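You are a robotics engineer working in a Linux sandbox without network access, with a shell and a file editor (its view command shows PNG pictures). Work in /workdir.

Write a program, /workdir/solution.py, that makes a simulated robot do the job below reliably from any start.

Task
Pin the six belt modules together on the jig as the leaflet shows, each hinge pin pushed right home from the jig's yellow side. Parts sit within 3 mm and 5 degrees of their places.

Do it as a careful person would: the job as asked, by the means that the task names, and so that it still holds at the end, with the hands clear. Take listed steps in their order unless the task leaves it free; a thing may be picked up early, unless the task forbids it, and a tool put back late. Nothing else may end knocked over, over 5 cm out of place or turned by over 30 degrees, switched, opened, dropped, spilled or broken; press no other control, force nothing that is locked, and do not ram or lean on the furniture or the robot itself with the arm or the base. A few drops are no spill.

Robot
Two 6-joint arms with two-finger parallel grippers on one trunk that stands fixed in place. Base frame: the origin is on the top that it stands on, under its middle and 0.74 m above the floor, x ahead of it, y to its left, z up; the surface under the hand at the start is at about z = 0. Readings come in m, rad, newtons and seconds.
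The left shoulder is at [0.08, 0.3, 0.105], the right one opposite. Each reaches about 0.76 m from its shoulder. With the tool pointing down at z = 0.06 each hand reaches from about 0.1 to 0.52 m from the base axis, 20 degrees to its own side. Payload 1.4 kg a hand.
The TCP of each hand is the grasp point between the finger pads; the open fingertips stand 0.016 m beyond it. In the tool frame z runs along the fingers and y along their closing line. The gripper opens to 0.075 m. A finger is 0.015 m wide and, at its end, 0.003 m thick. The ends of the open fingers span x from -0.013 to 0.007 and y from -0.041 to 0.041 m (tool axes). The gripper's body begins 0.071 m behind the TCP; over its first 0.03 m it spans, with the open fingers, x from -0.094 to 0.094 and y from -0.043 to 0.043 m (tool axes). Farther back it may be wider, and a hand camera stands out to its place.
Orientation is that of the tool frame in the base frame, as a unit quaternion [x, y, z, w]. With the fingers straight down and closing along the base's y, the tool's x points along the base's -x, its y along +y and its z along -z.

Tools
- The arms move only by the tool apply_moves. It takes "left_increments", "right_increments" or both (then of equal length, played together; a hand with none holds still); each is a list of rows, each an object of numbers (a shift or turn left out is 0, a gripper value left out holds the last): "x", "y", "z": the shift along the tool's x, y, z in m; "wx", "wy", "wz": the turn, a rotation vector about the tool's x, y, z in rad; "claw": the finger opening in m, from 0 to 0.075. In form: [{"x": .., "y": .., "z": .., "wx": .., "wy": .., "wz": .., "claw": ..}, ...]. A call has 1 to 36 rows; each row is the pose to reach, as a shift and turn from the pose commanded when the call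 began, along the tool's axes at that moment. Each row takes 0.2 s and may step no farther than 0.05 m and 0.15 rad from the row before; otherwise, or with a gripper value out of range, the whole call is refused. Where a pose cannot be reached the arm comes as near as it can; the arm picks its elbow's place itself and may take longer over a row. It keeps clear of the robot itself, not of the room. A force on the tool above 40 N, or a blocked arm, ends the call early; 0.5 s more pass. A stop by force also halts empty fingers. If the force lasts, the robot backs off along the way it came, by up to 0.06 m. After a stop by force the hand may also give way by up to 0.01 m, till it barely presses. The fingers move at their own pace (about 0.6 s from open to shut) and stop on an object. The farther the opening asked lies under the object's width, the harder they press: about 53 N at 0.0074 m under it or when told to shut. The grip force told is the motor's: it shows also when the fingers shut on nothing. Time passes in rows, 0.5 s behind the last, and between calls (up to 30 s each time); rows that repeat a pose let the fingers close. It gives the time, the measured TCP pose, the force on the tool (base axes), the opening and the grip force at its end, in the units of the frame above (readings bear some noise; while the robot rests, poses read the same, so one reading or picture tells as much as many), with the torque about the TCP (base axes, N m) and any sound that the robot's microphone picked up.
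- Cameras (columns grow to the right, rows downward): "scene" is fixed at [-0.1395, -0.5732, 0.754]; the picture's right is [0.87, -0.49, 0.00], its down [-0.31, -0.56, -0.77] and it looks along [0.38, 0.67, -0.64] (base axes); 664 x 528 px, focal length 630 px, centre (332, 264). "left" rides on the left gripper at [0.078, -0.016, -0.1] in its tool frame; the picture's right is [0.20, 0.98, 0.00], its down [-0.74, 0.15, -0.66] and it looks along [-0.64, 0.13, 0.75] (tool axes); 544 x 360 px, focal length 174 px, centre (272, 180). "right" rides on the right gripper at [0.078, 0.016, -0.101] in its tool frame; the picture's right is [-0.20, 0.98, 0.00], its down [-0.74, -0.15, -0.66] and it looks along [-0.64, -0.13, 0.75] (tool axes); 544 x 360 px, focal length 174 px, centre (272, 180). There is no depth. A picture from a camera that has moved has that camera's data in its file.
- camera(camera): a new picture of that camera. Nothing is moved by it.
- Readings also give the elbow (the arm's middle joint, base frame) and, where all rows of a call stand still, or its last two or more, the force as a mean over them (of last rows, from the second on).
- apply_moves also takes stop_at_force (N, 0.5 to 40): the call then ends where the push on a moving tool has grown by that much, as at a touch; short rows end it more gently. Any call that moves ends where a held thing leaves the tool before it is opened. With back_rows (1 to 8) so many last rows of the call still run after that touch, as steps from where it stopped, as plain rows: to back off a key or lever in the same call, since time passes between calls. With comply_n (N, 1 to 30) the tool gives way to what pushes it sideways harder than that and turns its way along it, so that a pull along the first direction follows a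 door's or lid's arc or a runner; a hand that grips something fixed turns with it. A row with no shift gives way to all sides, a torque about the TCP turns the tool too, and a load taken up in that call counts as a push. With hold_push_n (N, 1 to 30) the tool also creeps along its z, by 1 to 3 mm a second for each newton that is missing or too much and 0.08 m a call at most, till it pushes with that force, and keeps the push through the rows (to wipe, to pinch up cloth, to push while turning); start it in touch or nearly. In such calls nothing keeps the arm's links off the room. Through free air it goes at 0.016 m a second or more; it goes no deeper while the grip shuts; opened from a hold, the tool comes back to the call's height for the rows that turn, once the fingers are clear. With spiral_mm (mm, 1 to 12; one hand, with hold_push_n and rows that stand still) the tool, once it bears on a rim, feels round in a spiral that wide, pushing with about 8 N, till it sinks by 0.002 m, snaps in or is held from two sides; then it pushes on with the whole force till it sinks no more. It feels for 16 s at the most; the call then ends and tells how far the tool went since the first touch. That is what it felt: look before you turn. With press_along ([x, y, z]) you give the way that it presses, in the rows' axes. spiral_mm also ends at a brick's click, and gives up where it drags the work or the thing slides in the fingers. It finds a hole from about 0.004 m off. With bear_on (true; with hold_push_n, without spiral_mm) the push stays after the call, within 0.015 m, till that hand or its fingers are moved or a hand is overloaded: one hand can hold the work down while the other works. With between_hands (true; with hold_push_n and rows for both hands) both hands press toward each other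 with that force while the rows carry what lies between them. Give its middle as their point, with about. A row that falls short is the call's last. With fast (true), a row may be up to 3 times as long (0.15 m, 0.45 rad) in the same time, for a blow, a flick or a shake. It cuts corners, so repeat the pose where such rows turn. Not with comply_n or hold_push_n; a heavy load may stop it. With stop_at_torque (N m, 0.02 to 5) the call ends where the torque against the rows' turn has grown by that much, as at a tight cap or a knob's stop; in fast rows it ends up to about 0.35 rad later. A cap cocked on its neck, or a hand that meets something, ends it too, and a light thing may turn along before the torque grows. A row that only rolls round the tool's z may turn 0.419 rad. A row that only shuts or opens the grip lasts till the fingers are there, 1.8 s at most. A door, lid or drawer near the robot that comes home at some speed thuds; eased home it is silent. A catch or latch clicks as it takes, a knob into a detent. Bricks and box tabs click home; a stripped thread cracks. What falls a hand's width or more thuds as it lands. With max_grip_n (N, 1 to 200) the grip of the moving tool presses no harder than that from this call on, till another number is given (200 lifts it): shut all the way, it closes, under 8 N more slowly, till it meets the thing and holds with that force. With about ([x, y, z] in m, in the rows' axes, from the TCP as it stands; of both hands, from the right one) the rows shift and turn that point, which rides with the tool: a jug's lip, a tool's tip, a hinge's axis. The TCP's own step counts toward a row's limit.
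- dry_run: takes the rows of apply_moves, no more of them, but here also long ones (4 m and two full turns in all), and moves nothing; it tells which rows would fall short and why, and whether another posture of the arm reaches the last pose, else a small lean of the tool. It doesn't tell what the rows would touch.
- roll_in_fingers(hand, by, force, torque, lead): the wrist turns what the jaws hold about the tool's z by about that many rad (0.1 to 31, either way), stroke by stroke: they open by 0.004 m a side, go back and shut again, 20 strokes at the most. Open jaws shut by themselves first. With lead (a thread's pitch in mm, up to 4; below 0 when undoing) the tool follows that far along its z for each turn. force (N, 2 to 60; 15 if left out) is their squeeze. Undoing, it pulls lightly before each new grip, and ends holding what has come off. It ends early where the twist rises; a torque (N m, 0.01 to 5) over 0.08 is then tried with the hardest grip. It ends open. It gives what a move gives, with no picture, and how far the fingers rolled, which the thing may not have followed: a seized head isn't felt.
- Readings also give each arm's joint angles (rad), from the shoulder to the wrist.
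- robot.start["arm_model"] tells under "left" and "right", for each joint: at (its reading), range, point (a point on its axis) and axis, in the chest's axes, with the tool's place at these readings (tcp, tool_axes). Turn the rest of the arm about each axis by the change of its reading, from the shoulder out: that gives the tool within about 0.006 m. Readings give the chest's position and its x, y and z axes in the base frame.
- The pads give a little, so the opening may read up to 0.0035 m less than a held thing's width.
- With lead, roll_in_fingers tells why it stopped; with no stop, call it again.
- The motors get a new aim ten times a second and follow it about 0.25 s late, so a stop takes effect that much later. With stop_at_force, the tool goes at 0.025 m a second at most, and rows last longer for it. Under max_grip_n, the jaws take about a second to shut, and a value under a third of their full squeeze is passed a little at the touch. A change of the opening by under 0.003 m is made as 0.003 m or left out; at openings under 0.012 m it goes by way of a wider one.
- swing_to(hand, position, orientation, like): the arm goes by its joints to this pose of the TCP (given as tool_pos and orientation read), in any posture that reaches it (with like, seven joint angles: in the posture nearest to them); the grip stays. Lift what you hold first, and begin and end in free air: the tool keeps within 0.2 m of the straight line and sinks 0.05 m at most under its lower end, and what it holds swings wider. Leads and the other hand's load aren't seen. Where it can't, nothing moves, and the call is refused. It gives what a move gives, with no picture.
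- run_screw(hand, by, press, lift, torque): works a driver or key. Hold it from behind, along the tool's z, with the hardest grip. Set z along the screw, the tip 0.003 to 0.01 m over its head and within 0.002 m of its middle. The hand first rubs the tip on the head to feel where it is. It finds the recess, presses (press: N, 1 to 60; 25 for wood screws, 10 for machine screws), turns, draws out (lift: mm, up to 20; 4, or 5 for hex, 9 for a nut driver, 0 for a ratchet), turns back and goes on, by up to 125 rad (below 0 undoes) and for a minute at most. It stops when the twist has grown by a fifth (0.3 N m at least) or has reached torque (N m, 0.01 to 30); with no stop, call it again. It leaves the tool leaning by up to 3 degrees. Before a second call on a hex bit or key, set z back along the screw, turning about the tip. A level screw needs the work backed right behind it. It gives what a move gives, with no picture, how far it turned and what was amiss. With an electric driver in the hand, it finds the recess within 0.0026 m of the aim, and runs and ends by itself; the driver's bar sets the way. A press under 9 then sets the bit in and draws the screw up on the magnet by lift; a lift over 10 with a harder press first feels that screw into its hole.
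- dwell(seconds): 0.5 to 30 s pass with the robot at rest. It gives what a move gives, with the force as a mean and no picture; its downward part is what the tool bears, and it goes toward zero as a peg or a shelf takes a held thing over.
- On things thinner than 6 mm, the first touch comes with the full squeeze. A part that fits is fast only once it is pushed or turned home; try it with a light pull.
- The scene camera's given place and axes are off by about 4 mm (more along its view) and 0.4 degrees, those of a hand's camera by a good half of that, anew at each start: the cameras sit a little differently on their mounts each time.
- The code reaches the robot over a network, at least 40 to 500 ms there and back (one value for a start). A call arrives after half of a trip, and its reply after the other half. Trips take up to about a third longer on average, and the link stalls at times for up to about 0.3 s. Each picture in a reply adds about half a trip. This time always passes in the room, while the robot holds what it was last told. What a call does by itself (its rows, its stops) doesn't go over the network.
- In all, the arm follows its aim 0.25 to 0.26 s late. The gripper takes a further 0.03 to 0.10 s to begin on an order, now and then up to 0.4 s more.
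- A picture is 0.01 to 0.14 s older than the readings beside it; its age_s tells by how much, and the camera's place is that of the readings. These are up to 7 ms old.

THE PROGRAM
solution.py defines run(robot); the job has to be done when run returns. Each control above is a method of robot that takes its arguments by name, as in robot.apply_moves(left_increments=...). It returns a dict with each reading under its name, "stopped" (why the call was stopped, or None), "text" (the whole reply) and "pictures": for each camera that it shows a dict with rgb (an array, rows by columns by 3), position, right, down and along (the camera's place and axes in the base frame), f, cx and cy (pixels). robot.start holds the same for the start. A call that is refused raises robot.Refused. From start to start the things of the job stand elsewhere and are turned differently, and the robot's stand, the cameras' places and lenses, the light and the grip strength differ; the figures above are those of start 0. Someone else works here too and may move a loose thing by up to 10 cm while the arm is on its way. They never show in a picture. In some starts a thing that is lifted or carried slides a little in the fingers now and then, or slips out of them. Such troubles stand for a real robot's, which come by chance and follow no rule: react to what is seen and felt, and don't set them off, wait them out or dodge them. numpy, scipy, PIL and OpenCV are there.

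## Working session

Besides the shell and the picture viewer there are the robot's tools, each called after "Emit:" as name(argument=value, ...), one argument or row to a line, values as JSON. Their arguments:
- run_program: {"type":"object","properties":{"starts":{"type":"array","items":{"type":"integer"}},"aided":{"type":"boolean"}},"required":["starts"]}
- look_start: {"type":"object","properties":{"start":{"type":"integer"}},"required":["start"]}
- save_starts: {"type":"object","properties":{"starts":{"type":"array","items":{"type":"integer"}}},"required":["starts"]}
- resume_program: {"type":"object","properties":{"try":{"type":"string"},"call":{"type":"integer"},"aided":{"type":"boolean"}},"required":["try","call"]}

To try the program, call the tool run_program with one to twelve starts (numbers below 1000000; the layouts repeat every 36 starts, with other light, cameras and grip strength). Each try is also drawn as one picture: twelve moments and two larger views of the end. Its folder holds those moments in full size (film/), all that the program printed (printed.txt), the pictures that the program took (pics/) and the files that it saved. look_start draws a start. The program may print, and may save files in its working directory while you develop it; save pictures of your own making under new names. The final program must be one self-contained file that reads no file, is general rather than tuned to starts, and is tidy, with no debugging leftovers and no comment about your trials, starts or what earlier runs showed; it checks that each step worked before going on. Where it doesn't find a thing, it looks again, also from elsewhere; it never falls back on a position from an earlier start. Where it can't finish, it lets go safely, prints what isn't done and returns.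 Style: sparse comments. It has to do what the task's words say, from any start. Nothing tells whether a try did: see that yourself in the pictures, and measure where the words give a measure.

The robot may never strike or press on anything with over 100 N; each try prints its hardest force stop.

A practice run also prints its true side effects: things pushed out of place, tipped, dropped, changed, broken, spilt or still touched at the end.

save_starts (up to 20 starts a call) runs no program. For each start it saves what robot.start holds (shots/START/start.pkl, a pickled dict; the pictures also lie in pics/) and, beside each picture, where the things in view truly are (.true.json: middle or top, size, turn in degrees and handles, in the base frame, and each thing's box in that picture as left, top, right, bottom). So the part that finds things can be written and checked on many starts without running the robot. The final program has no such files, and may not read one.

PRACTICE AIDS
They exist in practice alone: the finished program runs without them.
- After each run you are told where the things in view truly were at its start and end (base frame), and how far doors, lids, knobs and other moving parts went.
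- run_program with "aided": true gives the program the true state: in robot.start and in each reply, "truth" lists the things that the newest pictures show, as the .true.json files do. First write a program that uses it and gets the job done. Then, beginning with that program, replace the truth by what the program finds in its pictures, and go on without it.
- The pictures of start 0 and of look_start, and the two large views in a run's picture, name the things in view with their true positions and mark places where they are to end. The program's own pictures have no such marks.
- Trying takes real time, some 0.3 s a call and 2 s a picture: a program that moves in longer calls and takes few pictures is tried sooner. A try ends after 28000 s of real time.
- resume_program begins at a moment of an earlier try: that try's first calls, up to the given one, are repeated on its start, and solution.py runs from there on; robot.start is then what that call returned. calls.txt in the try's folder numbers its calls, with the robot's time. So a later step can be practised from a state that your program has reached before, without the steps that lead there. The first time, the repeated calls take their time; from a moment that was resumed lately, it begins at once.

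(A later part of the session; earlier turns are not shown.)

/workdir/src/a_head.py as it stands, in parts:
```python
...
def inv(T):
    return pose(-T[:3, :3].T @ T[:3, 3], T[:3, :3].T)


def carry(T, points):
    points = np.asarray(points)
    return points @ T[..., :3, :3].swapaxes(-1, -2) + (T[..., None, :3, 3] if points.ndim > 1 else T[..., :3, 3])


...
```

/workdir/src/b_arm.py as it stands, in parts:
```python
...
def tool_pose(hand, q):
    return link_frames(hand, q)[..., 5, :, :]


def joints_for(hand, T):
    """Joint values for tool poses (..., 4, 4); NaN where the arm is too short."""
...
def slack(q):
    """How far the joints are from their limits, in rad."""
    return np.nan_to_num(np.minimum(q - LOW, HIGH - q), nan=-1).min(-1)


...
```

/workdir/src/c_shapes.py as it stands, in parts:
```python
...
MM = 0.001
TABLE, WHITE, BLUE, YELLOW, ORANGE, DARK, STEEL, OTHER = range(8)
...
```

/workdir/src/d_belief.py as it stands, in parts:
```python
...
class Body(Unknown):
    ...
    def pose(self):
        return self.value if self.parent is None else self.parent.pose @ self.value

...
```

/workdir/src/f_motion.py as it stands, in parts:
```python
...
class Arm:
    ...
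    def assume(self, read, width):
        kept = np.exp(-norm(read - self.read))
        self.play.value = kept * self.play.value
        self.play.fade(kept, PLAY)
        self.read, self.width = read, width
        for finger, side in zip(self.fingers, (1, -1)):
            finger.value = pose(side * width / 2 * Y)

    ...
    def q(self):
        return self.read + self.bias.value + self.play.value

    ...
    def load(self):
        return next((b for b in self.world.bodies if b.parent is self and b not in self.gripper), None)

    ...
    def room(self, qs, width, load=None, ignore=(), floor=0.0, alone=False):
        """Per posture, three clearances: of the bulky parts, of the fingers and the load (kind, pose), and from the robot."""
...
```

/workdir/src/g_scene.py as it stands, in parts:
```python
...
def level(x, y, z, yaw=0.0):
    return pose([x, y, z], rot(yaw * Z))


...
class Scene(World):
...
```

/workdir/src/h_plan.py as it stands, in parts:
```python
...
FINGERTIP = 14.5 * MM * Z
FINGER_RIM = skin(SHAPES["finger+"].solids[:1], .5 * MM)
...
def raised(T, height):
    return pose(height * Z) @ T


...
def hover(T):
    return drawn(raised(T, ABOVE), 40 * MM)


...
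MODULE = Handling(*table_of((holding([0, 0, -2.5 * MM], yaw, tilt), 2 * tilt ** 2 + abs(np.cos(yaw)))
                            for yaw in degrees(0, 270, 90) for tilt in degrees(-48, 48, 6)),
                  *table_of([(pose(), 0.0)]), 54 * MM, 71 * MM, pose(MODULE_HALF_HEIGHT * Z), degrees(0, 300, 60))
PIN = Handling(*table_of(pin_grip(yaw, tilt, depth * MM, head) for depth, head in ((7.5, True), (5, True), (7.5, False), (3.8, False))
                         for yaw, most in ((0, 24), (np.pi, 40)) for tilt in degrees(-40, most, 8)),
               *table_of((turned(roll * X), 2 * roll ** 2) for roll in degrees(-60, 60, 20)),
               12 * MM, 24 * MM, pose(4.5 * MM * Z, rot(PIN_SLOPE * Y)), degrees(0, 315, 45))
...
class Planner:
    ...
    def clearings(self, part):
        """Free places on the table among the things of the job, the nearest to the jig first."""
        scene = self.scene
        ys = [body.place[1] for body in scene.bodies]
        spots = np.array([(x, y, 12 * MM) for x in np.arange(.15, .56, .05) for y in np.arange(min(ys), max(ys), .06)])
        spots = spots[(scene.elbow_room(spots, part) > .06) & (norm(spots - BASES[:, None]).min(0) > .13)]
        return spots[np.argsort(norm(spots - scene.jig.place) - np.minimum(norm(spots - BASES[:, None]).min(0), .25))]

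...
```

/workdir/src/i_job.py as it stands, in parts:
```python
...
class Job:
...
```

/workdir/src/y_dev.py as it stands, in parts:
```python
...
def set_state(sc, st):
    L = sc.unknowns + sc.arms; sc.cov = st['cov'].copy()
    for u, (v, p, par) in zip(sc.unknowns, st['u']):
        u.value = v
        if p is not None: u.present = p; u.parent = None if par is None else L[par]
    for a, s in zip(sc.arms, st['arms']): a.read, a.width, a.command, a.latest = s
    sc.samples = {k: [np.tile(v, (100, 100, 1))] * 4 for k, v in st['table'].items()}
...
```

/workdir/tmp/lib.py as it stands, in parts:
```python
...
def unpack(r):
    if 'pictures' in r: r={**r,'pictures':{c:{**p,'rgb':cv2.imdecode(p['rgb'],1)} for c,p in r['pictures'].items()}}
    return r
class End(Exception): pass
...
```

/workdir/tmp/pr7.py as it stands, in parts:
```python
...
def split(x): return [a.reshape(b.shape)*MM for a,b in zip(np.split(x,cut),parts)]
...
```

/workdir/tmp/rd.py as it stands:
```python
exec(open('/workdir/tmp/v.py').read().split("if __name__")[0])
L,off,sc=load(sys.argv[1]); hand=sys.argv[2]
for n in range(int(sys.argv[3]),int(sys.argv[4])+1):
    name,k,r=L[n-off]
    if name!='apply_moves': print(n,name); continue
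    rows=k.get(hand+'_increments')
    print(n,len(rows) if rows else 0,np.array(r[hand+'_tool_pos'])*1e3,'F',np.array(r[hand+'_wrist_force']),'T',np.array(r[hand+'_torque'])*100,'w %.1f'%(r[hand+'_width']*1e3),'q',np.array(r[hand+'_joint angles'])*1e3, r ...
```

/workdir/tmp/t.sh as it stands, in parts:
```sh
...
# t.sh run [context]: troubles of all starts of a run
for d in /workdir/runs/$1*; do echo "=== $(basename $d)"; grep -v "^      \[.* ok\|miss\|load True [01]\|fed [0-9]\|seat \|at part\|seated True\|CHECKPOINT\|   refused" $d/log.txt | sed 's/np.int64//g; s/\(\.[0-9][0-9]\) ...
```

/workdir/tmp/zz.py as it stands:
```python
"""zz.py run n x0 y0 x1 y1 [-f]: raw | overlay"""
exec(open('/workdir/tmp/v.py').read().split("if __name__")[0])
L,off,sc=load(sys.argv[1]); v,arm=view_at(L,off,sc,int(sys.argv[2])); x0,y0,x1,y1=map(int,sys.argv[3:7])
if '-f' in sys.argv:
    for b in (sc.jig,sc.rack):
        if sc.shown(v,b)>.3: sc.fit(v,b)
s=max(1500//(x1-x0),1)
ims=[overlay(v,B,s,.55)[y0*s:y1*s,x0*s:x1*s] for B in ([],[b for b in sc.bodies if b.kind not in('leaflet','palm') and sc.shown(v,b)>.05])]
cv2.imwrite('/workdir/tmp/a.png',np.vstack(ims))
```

```bash
cd /workdir && cat > tmp/ck.py <<'EOF'
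"""offline job from a checkpoint, with a robot that accepts every dry run"""
exec(open('/workdir/tmp/lib.py').read())
exec(open('/workdir/src/y_dev.py').read().split('_view = Scene.view')[0])
log=print
def job_at(run,n):
    L=pickle.load(open(f'/workdir/runs/{run}/log.pkl','rb'))
    class R:
        Refused=KeyError; start=unpack(L[0][2])
        def dry_run(**k): return {'text':'ok'}
        def apply_moves(**k): raise End()
    job=Job(R); set_state(job.scene,pickle.load(open(f'/workdir/runs/{run}/ck_{n}.pkl','rb'))[1])
    def go(arm,path,*a,**k): arm.assume(path[-1]-(arm.q-arm.read),arm.width); arm.latest=arm.read,arm.width; arm.command=tool_pose(arm.hand,arm.read)
    Arm.go=go
    return job
EOF
grep CHECKPOINT runs/024_start161/log.txt | tail -4; sed -n '/pin 2 is not home/,$p' runs/024_start151/log.txt | cut -c1-150 | sed 's/np.int64//g' | head -70
```

```text
CHECKPOINT module 5 is not on the jig 115
CHECKPOINT module 5 is not on the jig 115
CHECKPOINT module 6 is not on the jig 115
CHECKPOINT inspection 134
CHECKPOINT pin 2 is not home 403
PLAN 4 [ 250.4 -341.6   21. ] left 2.27 turn 1 grip 12 variant 8 rest None []
      [409] rack ok e0.62 c0.92 n1557 [-2.8  1.7  3.9 10.1  3.6 -5. ]
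      [411] rack ok e0.57 c0.95 n1666 [-2.2  3.8  2.2  2.  -0.7 -3.1]
   miss [ 0.4 -0.   0.8 -2.   1.7  3.3]
TROUBLE pin 2 is not home the fingers met something beside a part
      [423] rack ok e0.79 c0.94 n1085 [-0.4 -0.8 -1.7  2.1 -0.6  1.8]
      [427] jig ok e0.80 c0.87 n2016 [ 1.  -2.4  0.1  3.4 -2.9 -1. ]
      [427] rack ok e0.71 c0.93 n1066 [ 1.2 -0.5  1.5 -1.4 -0.4  1.4]
   pin? [ 223.1 -343.6   19.1] 0.95
   found pin [ 250.3 -342.5   20.6] [100.    0.8   0. ] rack
CHECKPOINT pin 2 is not home 428
PLAN 4 [ 250.3 -342.5   20.6] left 2.85 turn 1 grip 12 variant 8 rest None []
      [438] rack ok e0.63 c0.93 n1530 [-4.1  2.3  4.1  9.5  3.1 -5.4]
      [440] rack ok e0.59 c0.94 n1649 [-0.   0.3 -0.2  0.2 -1.6 -1.6]
   miss [ 0.1 -0.2  2.  -0.1 -1.6  3.3]
      [442] rack ok e0.57 c0.94 n1653 [ 1.1  1.   0.5  0.7 -1.2  0.4]
   miss [ 0.6 -0.  -0.9 -0.9 -2.7  2.3]
      [447] rack ok e0.57 c0.92 n1605 [ 0.4  0.9  1.1  2.1 -2.3  0.6]
   at part [ 0.6 -0.8  3.2 -3.9 -7.9  2.9]
   width 0.0104
      [450] 4 ok e0.69 c0.81 n259 
   load True 2.78
TROUBLE pin 2 is not home a part is not in the fingers as it was
CHECKPOINT pin 2 is not home 451
TROUBLE pin 2 is not home no hand can bring a part to its place
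CHECKPOINT pin 2 is not home 456
TROUBLE pin 2 is not home no hand can bring a part to its place
CHECKPOINT inspection 458
      [460] 4 ok e0.48 c0.80 n247 
   load True 3.0
      [460] jig ok e0.70 c0.81 n1468 [-1.  -0.8 -1.2  0.3  3.2  0.4]
      [460] 1 ok e0.80 c0.83 n191 
   seated True [  0.2   0.    0.7  29.1 -16.3  28.3]
      [460] 4 FAIL e0.12 c0.46 n13 
   pin out 0.06390705156233967 None [ 0.  -0.2 -0.1]
      [460] 2 ok e0.68 c0.74 n369 
   seated True [ 0.4  0.1 -1.1 -8.   4.6  1.7]
      [462] 4 ok e0.50 c0.82 n246 
   load True 0.12
      [462] jig ok e0.72 c0.88 n1617 [ 1.7  0.5 -0.4 -0.8 -0.6 -0.6]
      [462] 1 ok e0.81 c0.86 n192 
   seated True [ 0.3  0.1  1.1  9.3  7.9 30.8]
      [462] 4 ok e0.27 c0.56 n17 
   pin out -0.21426364949483911 0.23305604 [ 0.  -0.5 -0.5]
TROUBLE inspection a pin is not in its hinge
      [464] 4 ok e0.50 c0.85 n236 
   load True 0.61
      [464] jig ok e0.75 c0.87 n1623 [ 0.4  0.8 -1.3 -0.7  0.4  1.1]
      [466] 4 ok e0.57 c0.82 n245 
   load True 0.32
      [466] jig ok e0.72 c0.84 n3393 [-0.7  0.9  3.2  0.1  0.9 -0.4]
      [466] rack ok e0.62 c0.92 n601 [ 0.1 -0.8  0.9 -0.5  0.1 -0.1]
   pin? [204.7 -53.   45.2] 0.95
   found pin [233.8 -52.9  43.8] [100.   -0.6   2.1] jig
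CHECKPOINT inspection 467
      [469] 4 ok e0.62 c0.88 n232 
   load True 0.56
      [469] jig ok e0.67 c0.85 n2640 [ 2.4  2.1  0.7 -2.5 -1.7 -2.8]
      [469] rack ok e0.62 c0.79 n542 [-0.3 -1.5  1.4 -0.8 -0.3  0.1]
      [469] 1 ok e0.74 c0.90 n237 
   seated True [ -1.    0.2   2.1 -18.   21.3  25.3]
      [469] 4 ok e0.69 c0.77 n45 
   pin out -1.296973083744546 0.9923612 [ 0.  -0.4 -0.1]
      [469] 2 ok e0.68 c0.84 n242 
   seated True [ 0.9 -0.5 -1.3 -6.  21.8 -4. ]
      [471] 4 ok e0.44 c0.88 n242 
   load True 0.1
      [471] jig ok e0.62 c0.84 n1473 [ 0.8 -0.9  0.   4.9  1.4 -0.5]
      [471] 1 ok e0.82 c0.88 n168 
```

```bash
cd /workdir && cat > tmp/d3.py <<'EOF'
exec(open('/workdir/tmp/ck.py').read())
job=job_at('024_start151',451); sc=job.scene; arm=sc.arms[0]; pin=arm.load; pl=job.planner
print('bias',[a.bias.value*1e3 for a in sc.arms])
g=inv(pin.value); print('tip in pin',carry(g,FINGERTIP)*1e3,'axes',g[:3,:3]*100, 'low',carry(g,FINGER_RIM)[:,2].min()*1e3)
sp=pl.clearings(pin); print(len(sp),sp[:5]*1e3)
T=raised(level(*sp[0][:2],0,0)@PIN.lying,3.5*MM)@g
print(carry(T,FINGER_RIM)[:,2].min()*1e3, arm.room(joints_for('left',T)[None],.024,ignore=[pin])*1e3)
job=job_at('024_start161',115); sc=job.scene; pl=job.planner; arm=sc.arms[0]
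print('bias',[a.bias.value*1e3 for a in sc.arms]); print(sc.jig.place,sc.leaflet.place,yaw(sc.leaflet.pose))
for m in sc.modules: print(m.kind,m.present,m.place*1e3,yaw(m.pose))
m=[m for m in sc.modules if m.kind==BLUE and m.parent is None][0]
tools=m.pose@MODULE.grips; q=joints_for('left',tools); qh=joints_for('left',hover(tools))
for k in range(len(q)):
    if slack(q[k])>-.3: print(k,round(slack(q[k]-arm.bias.value),3),round(slack(qh[k]-arm.bias.value),3),q[k]*100,arm.room(q[k][None],.071,ignore=[m],alone=True)[:,0]*1e3)
EOF
python3 tmp/d3.py
```

```text
bias [array([-15.3,  22. ,   9.5,  58.4, -35.7,  20.6]), array([-14.6,   1.1,  22.4,  49.6, -21.6, -19.2])]
tip in pin [-33.5  -0.  -11.2] axes [[  96.4    0.   -26.8]
 [   0.  -100.    -0. ]
 [ -26.8    0.   -96.4]] low -12.51649667982207
30 [[ 350.  -403.8   12. ]
 [ 400.  -403.8   12. ]
 [ 450.  -403.8   12. ]
 [ 350.  -463.8   12. ]
 [ 500.  -403.8   12. ]]
-2.612259946931511 [[nan]
 [nan]
 [nan]]
bias [array([  4.9,  -3. ,  16.3,  22.4,  31.5, -45.3]), array([ 46.7,   4.1,   8.4, -22.7,   7.7, -38.8])]
[0.2 0.3 0. ] [0.4 0.2 0. ] 11.880448399036188
1 True [247.9 350.   43.2] 0.747469287786754
2 True [247.9 311.9  43.2] 0.7692215882091361
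1 True [248.4 274.   43.2] 0.4523427107782314
1 True [248.5 235.9  43.2] 0.3730640557763439
2 True [548.3 570.3   8. ] 44.049738638816926
1 True [451.9 631.2   8. ] 150.5212566770606
0 1.33 1.314 [-44.6  63.2 162.1   7.7 180.9  22. ] [ -8.7   1.2 235.6]
1 1.275 1.168 [-45.7  68.7 146.3  28.4 177.8  23.5] [ -7.2   1.7 239.5]
2 1.064 0.95 [-46.8  76.3 127.8  49.4 174.6  24.6] [ -4.8   2.2 242.1]
3 0.841 0.715 [-47.9  86.7 105.2  71.8 171.4  25.3] [ -1.6   2.8 241.7]
4 0.579 0.422 [-48.9 102.   73.7  98.  168.3  25.7] [  2.4   3.3 204.1]
```

```bash
cd /workdir && python3 tmp/zz.py 024_start151 447 130 55 410 185 -f; python3 tmp/rd.py 024_start151 left 441 449 | cut -c1-150
```

```text
441 13 [ 225.6 -344.8   72.3] F [-0.4  2.5 -1.3] T [5. 3. 2.] w 23.6 q [ 1274.  1026.     0.   756.   649.  1141. -1838.] 
442 camera
443 4 [ 220.2 -357.1   60.2] F [-0.3  4.3 -0.3] T [-2. -4. -2.] w 23.6 q [ 1288.  1098.     0.   672.   651.  1148. -1820.] 
444 2 [ 220.7 -357.1   60.2] F [ 1.7 -3.1  0.6] T [ 2.  6. -1.] w 23.6 q [ 1288.  1091.     0.   689.   635.  1150. -1827.] 
445 2 [ 219.5 -356.4   60.8] F [  2.4 -10.3   0.6] T [ 2. -3. -3.] w 23.6 q [ 1290.  1096.     0.   668.   660.  1154. -1824.] 
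446 2 [ 221.5 -355.8   55.7] F [ 1.2 -1.3  1.8] T [ 2. -4.  7.] w 23.6 q [ 1286.  1098.     0.   684.   646.  1148. -1824.] 
447 camera
448 4 [ 221.  -358.7   56.7] F [ 0.9 -3.9  0.9] T [ 3. -1. -9.] w 10.4 q [ 1286.  1098.     0.   693.   621.  1141. -1826.] 
449 7 [ 232.6 -329.7   97.7] F [ 3.1 -8.7  1.3] T [ 8. -1.  2.] w 10.4 q [ 1251.   948.     0.   805.   688.  1122. -1855.] 
```

View /workdir/tmp/a.png

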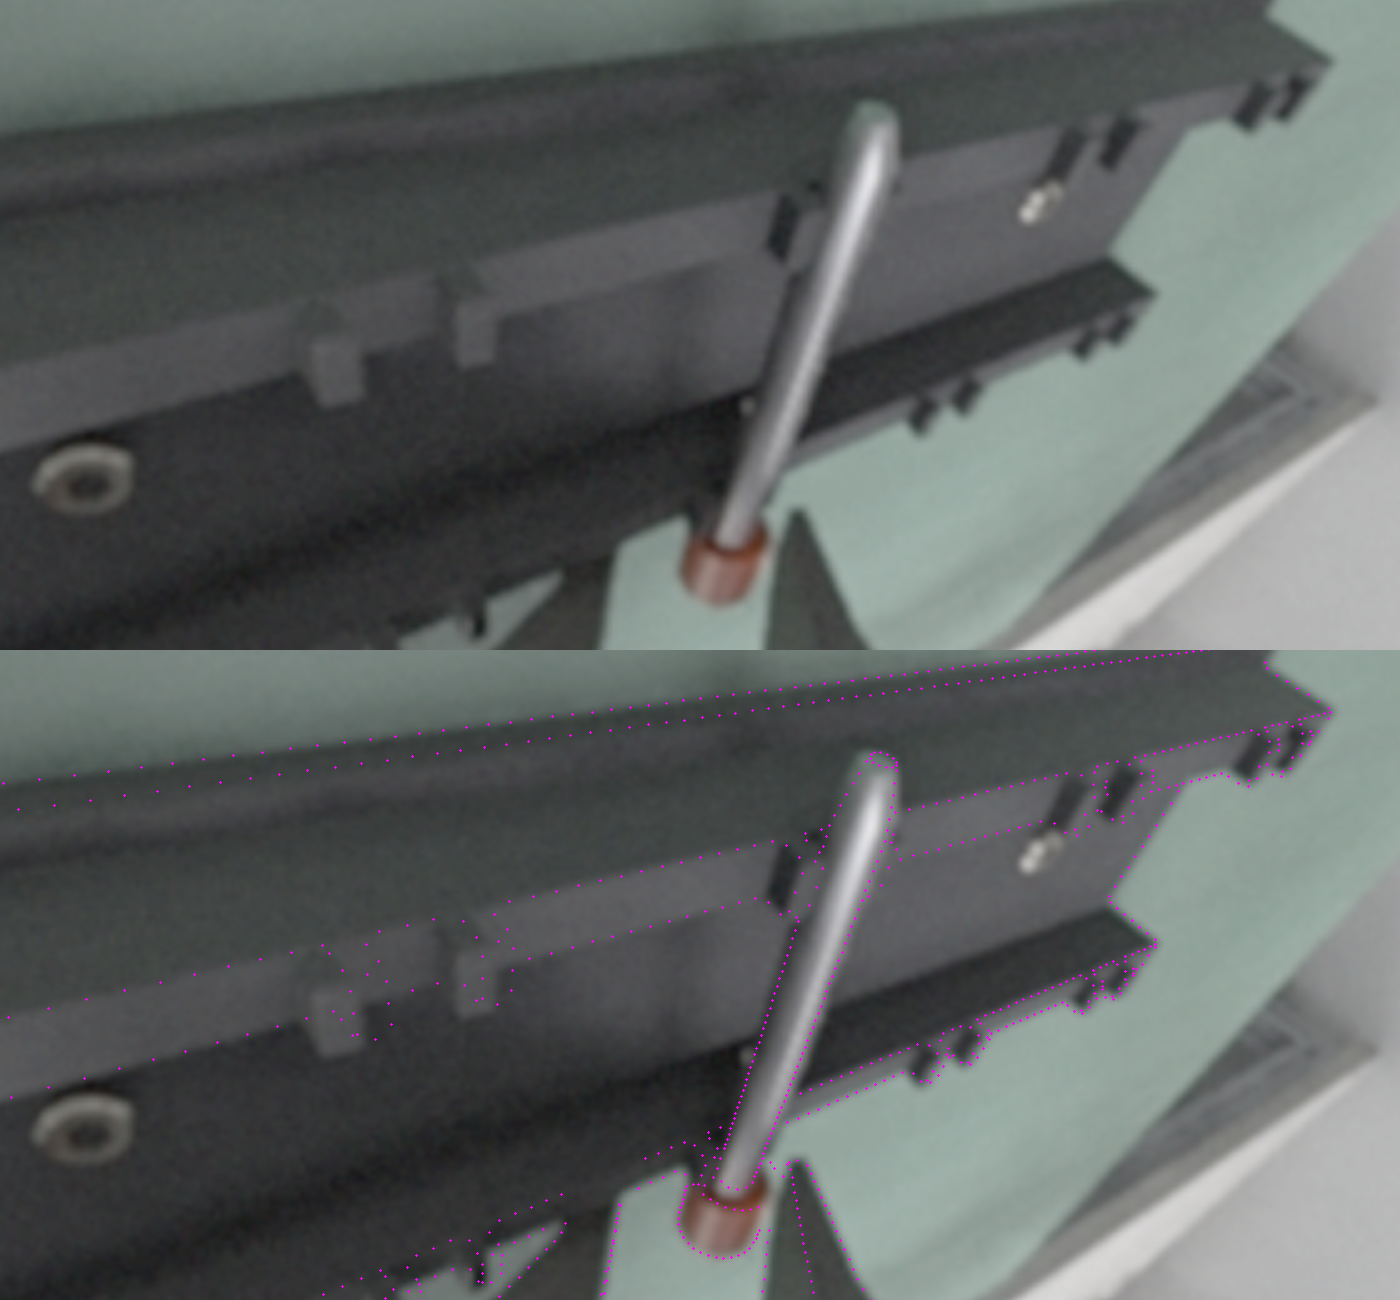

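```bash
cd /workdir && wc -l src/*.py && cat src/h_plan.py
```

```text
   69 src/a_head.py
   64 src/b_arm.py
  131 src/c_shapes.py
  116 src/d_belief.py
  289 src/e_view.py
  290 src/f_motion.py
  310 src/g_scene.py
  224 src/h_plan.py
  404 src/i_job.py
   70 src/y_dev.py
   14 src/z_run.py
 1981 total


# ---------------------------------------------------------------- ways to hold and to push

FINGERTIP = 14.5 * MM * Z
FINGER_RIM = skin(SHAPES["finger+"].solids[:1], .5 * MM)
ABOVE = 18 * MM                     # at this height over its seat a module clears its neighbours
LET_GO = np.array([22, 28, 34, 38]) * MM    # how far from home a pin may be left to the push


def holding(tip, yaw, tilt=0.0):
    """The tool's pose in a part's axes: the fingertip at a place, turned about the vertical, then about the pads' axis."""
    return pose(tip, rot(yaw * Z) @ DOWN @ rot(tilt * Y)) @ pose(-FINGERTIP)


def raised(T, height):
    return pose(height * Z) @ T


def drawn(T, distance):
    return T @ pose(-distance * Z)


def hover(T):
    return drawn(raised(T, ABOVE), 40 * MM)


def pusher(yaw, half, slope, lean, roll):
    """Shut fingers behind a pin's head, by the half width and the slope of their leading side."""
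    slant = max(slope - lean, 0)
    edge = pose([-PIN_HALF - 11 * MM * np.tan(slant), 0, -5 * MM], rot(-lean * Y))
    return turned(roll * X) @ edge @ holding(-half * X, yaw), 4 * slant ** 2 + .3 * (lean ** 2 + roll ** 2)


def pin_grip(yaw, tilt, depth, head):
    """On a pin's head or its shaft, clear of the cradle's lugs between them; costly if the pads get little of it."""
    grip = holding(np.zeros(3), yaw, tilt)
    grip = raised(grip, -depth - carry(grip, FINGER_RIM)[:, 2].min())
    x, _, z = carry(grip, FINGER_RIM).T
    low, under = x[z < 2.5 * MM], x[z < -1 * MM]
    if head:
        shift = min(PIN_NECK - (2 if yaw else 3.5) * MM - low.max(), HEAD_MIDDLE - (under.min() + under.max()) / 2)
        under = np.clip(under + shift, -PIN_HALF, PIN_NECK)
    else:
        shift = max(-11 * MM - low.min(), PIN_NECK + 2 * MM - x[z < 7 * MM].min())
    return pose(shift * X) @ grip, tilt ** 2 + 3 * ramp(np.ptp(under), 8 * MM, 2.5 * MM) ** 2 + .7 * (depth < 6 * MM) + 3 * (not head)


def table_of(choices):
    return tuple(map(np.array, zip(*choices)))


Handling = collections.namedtuple("Handling", "grips prices turns turn_prices shut wide lying yaws")
MODULE = Handling(*table_of((holding([0, 0, -2.5 * MM], yaw, tilt), 2 * tilt ** 2 + abs(np.cos(yaw)))
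                            for yaw in degrees(0, 270, 90) for tilt in degrees(-48, 48, 6)),
                  *table_of([(pose(), 0.0)]), 54 * MM, 71 * MM, pose(MODULE_HALF_HEIGHT * Z), degrees(0, 300, 60))
PIN = Handling(*table_of(pin_grip(yaw, tilt, depth * MM, head) for depth, head in ((7.5, True), (5, True), (7.5, False), (3.8, False))
                         for yaw, most in ((0, 24), (np.pi, 40)) for tilt in degrees(-40, most, 8)),
               *table_of((turned(roll * X), 2 * roll ** 2) for roll in degrees(-60, 60, 20)),
               12 * MM, 24 * MM, pose(4.5 * MM * Z, rot(PIN_SLOPE * Y)), degrees(0, 315, 45))
HANDLING = {WHITE: MODULE, BLUE: MODULE, ORANGE: PIN}
ROLLS = table_of((turned(roll * X), .5 * roll ** 2) for roll in degrees(-70, 70, 10))
PUSHERS = table_of(pusher(yaw, half * MM, slope, lean, roll) for lean in degrees(-30, 40, 10) for roll in degrees(-75, 75, 15)
                   for yaw, half, slope in ((0, 5.8, .73), (np.pi / 2, 2.7, .17), (np.pi, 6, 0), (-np.pi / 2, 2.7, .17)))
OUTLOOKS = table_of((turned(yaw * Z) @ pose(R=DOWN @ rot(tilt * Y)) @ pose([-.02, 0, -.12]), tilt ** 2)
                    for yaw in degrees(0, 330, 30) for tilt in degrees(-40, 40, 20))


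# ---------------------------------------------------------------- choosing among them

def cheapest(costs):
    return costs.min(), np.unravel_index(costs.argmin(), costs.shape)


class Ways:
    """The ways (arm, variant, grip) to pass a row of stations (tool poses, opening), and how awkward each is."""

    def __init__(self, scene, stations, extra, ignore=()):
        self.scene, self.stations, self.rehearsed = scene, stations, set()
        self.costs = np.array([self.rate(arm, ignore) for arm in scene.arms]) + extra if stations else extra

    def rate(self, arm, ignore):
        qs = np.array([joints_for(arm.hand, tools.reshape(-1, 4, 4)) for tools, _ in self.stations])
        spare = np.minimum(slack(qs - arm.bias.value), np.nan_to_num(qs[..., 2]) - .36).min(0)
        good = spare > .025
        room = np.ones((3, len(good)))
        for q, (_, width) in zip(qs[::-1], self.stations[::-1]):
            if good.any():
                room[:, good] = np.minimum(arm.room(q[good], width, ignore=ignore, alone=True), room[:, good])
                good &= (room.T > [2 * MM, .3 * MM, 12 * MM]).all(1)
        cost = 2 * ramp(spare, .15, 0) ** 2 + ramp(room.T, np.array([.025, .003, .06]), 0) ** 2 @ [3, 1, 4]
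        return np.where(good, cost, np.inf).reshape(self.stations[0][0].shape[:2])

    def works(self, way):
        """Asks the robot whether it would go along; if not, the way is struck out."""
        if self.stations and way not in self.rehearsed:
            self.rehearsed.add(way)
            arm = self.scene.arms[way[0]]
            self.scene.make_way(arm)
            first, *rest = (arm.posture(tools[way[1:]]) for tools, _ in self.stations)
            beyond = [q + side * SHIVER[0] for q in rest for side in (0, 1, -1)]
            try:
                arm.route(first, max(width for _, width in self.stations), beyond)
            except Trouble:
                self.costs[way] = np.inf
                log('   refused', arm.hand, way[1:])
        return np.isfinite(self.costs[way])


def settle(chains, patience=80):
    """The cheapest chain of legs that works, as (cost, chain, ways). The Ways of one leg share arm and grip."""
    def choice(chain):
        total, picks = len(chain) - 1, []
        for leg in chain:
            cost, (a, k) = cheapest(sum(ways.costs.min(1) for ways in leg))
            total += cost
            picks += [(a, ways.costs[a, :, k].argmin(), k) for ways in leg]
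        return total, chain, picks

    for _ in range(patience * bool(chains)):
        cost, chain, picks = min(map(choice, chains), key=lambda found: found[0])
        if np.isinf(cost):
            break
        if all(ways.works(way) for ways, way in zip(sum(chain, []), picks)):
            return cost, chain, picks
    return np.inf, None, None


Plan = collections.namedtuple("Plan", "part arm turn grip variant rest")


class Planner:
    def __init__(self, scene):
        self.scene, self.rng, self.unrest = scene, np.random.default_rng(0), 0.0

    def ways(self, stations, extra=0.0, ignore=()):
        ways = Ways(self.scene, stations, extra, ignore)
        ways.costs += self.unrest * self.rng.random(ways.costs.shape[::2])[:, None]
        return ways

    def single(self, stations, extra, ignore=()):
        """The best (cost, arm, number) among tool poses, the nearer to where the arm stands the better."""
        ways = self.ways([(tools[None], width) for tools, width in stations], extra, ignore)
        for costs, arm in zip(ways.costs, self.scene.arms):
            costs += .08 * np.nan_to_num(norm(joints_for(arm.hand, stations[0][0]) - arm.q))
        cost, _, picks = settle([[[ways]]])
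        return (cost, self.scene.arms[picks[0][0]], picks[0][2]) if picks else (cost, None, None)

    def at_rest(self, part, poses, grips, extra=0.0):
        """Ways to take or leave a part at these poses."""
        tools, handling = poses[:, None] @ grips, HANDLING[part.kind]
        return self.ways([(hover(tools), handling.wide), (tools, handling.shut), (tools, handling.wide)], extra, [part])

    def pushing(self, number, out, pins=()):
        home, behind = (self.scene.hinge(number, d) @ PUSHERS[0] for d in (0, out + 5 * MM))
        return self.single([(raised(behind, ABOVE), 0), (behind, 0), (home, 0)], PUSHERS[1], pins)

    def feeding(self, number, grips, prices):
        """Ways to start a pin into its hinge; the variants are where it is let go and how the hand is rolled."""
        tools = ROLLS[0][:, None] @ grips
        front = np.concatenate([self.scene.hinge(number, ENTRY + 5 * MM) @ tools] * len(LET_GO))
        end = np.concatenate([self.scene.hinge(number, out) @ tools for out in LET_GO])
        stations = [(raised(front, ABOVE), 12 * MM), (front, 12 * MM), (drawn(end, 14 * MM), 18 * MM), (end, 18 * MM)]
        return self.ways(stations, (prices[:, None] + ROLLS[1]).reshape(-1, 1))

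    def clearings(self, part):
        """Free places on the table among the things of the job, the nearest to the jig first."""
        scene = self.scene
        ys = [body.place[1] for body in scene.bodies]
        spots = np.array([(x, y, 12 * MM) for x in np.arange(.15, .56, .05) for y in np.arange(min(ys), max(ys), .06)])
        spots = spots[(scene.elbow_room(spots, part) > .06) & (norm(spots - BASES[:, None]).min(0) > .13)]
        return spots[np.argsort(norm(spots - scene.jig.place) - np.minimum(norm(spots - BASES[:, None]).min(0), .25))]

    def resting_place(self, part):
        """Where the hand that holds a part can lay it down."""
        handling = HANDLING[part.kind]
        rests = np.array([level(*spot[:2], 0, yaw) @ handling.lying for spot in self.clearings(part)[:30] for yaw in handling.yaws])
        ways = self.at_rest(part, raised(rests, 3.5 * MM), inv(part.value)[None], self.holder(part))
        picks = settle([[[ways]]])[2]
        if not picks:
            raise NoWay("there is no place to lay a part down")
        return rests[picks[0][1]]

    def holder(self, part):
        return np.where([[[arm is part.parent]] for arm in self.scene.arms], 0, np.inf)

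    def carry_plan(self, parts, giving, regrip):
        """Which hand takes which part how: straight to its place, or else to the table for another grip."""
        arms, handling = self.scene.arms, HANDLING[parts[0].kind]
        held = [part for part in parts if part.parent in arms]
        if held:
            grips = inv(held[0].value)[None]
            takings = {held[0]: Ways(self.scene, [], self.holder(held[0]))}
        else:
            grips, prices = handling.grips, handling.prices + handling.turn_prices[:, None]
            takings = {part: self.at_rest(part, part.pose @ handling.turns, grips, prices) for part in parts}
        takings = {part: ways for part, ways in takings.items() if np.isfinite(ways.costs).any()}
        onward = giving(handling.grips) if takings and (regrip or not held) else None
        direct = giving(grips) if held else onward
        chains = [[[ways, direct]] for part, ways in takings.items() if part not in regrip]
        cost, chain, picks = settle(chains)
        rests = {}
        if takings and cost > 4:
            part, taking = min(takings.items(), key=lambda item: item[1].costs.min())
            onward, spots = onward or giving(handling.grips), self.clearings(part)
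            for batch in np.array_split(spots, len(spots) // 5 + 1):
                for T in (level(*spot[:2], 0, yaw) @ handling.lying for spot in batch for yaw in handling.yaws):
                    putting = self.at_rest(part, raised(T, 3.5 * MM)[None], grips)
                    if np.isfinite(putting.costs.min(1) + taking.costs.min(1)).any():
                        chains.append([[taking, putting], [self.at_rest(part, T[None], handling.grips, handling.prices), onward]])
                        rests[putting] = T
                cost, chain, picks = settle(chains)
                if chain:
                    break
        if not chain:
            raise NoWay("no hand can bring a part to its place")
        (a, turn, k), (_, variant, _) = picks[:2]
        part, rest = next(part for part, ways in takings.items() if ways is chain[0][0]), rests.get(chain[0][1])
        log('PLAN', part.kind, part.place * 1e3, arms[a].hand, round(cost, 2), 'turn', turn, 'grip', k, 'variant', variant, 'rest', None if rest is None else rest[:3, 3] * 1e3, picks[2:])
        return Plan(part, arms[a], handling.turns[turn], grips[k], variant, rest)


FLIPS = np.array([pose(), turned(np.pi * Z)])
BASES = np.array([OFFSETS[0], OFFSETS[0] * [1, -1, 1]])
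```

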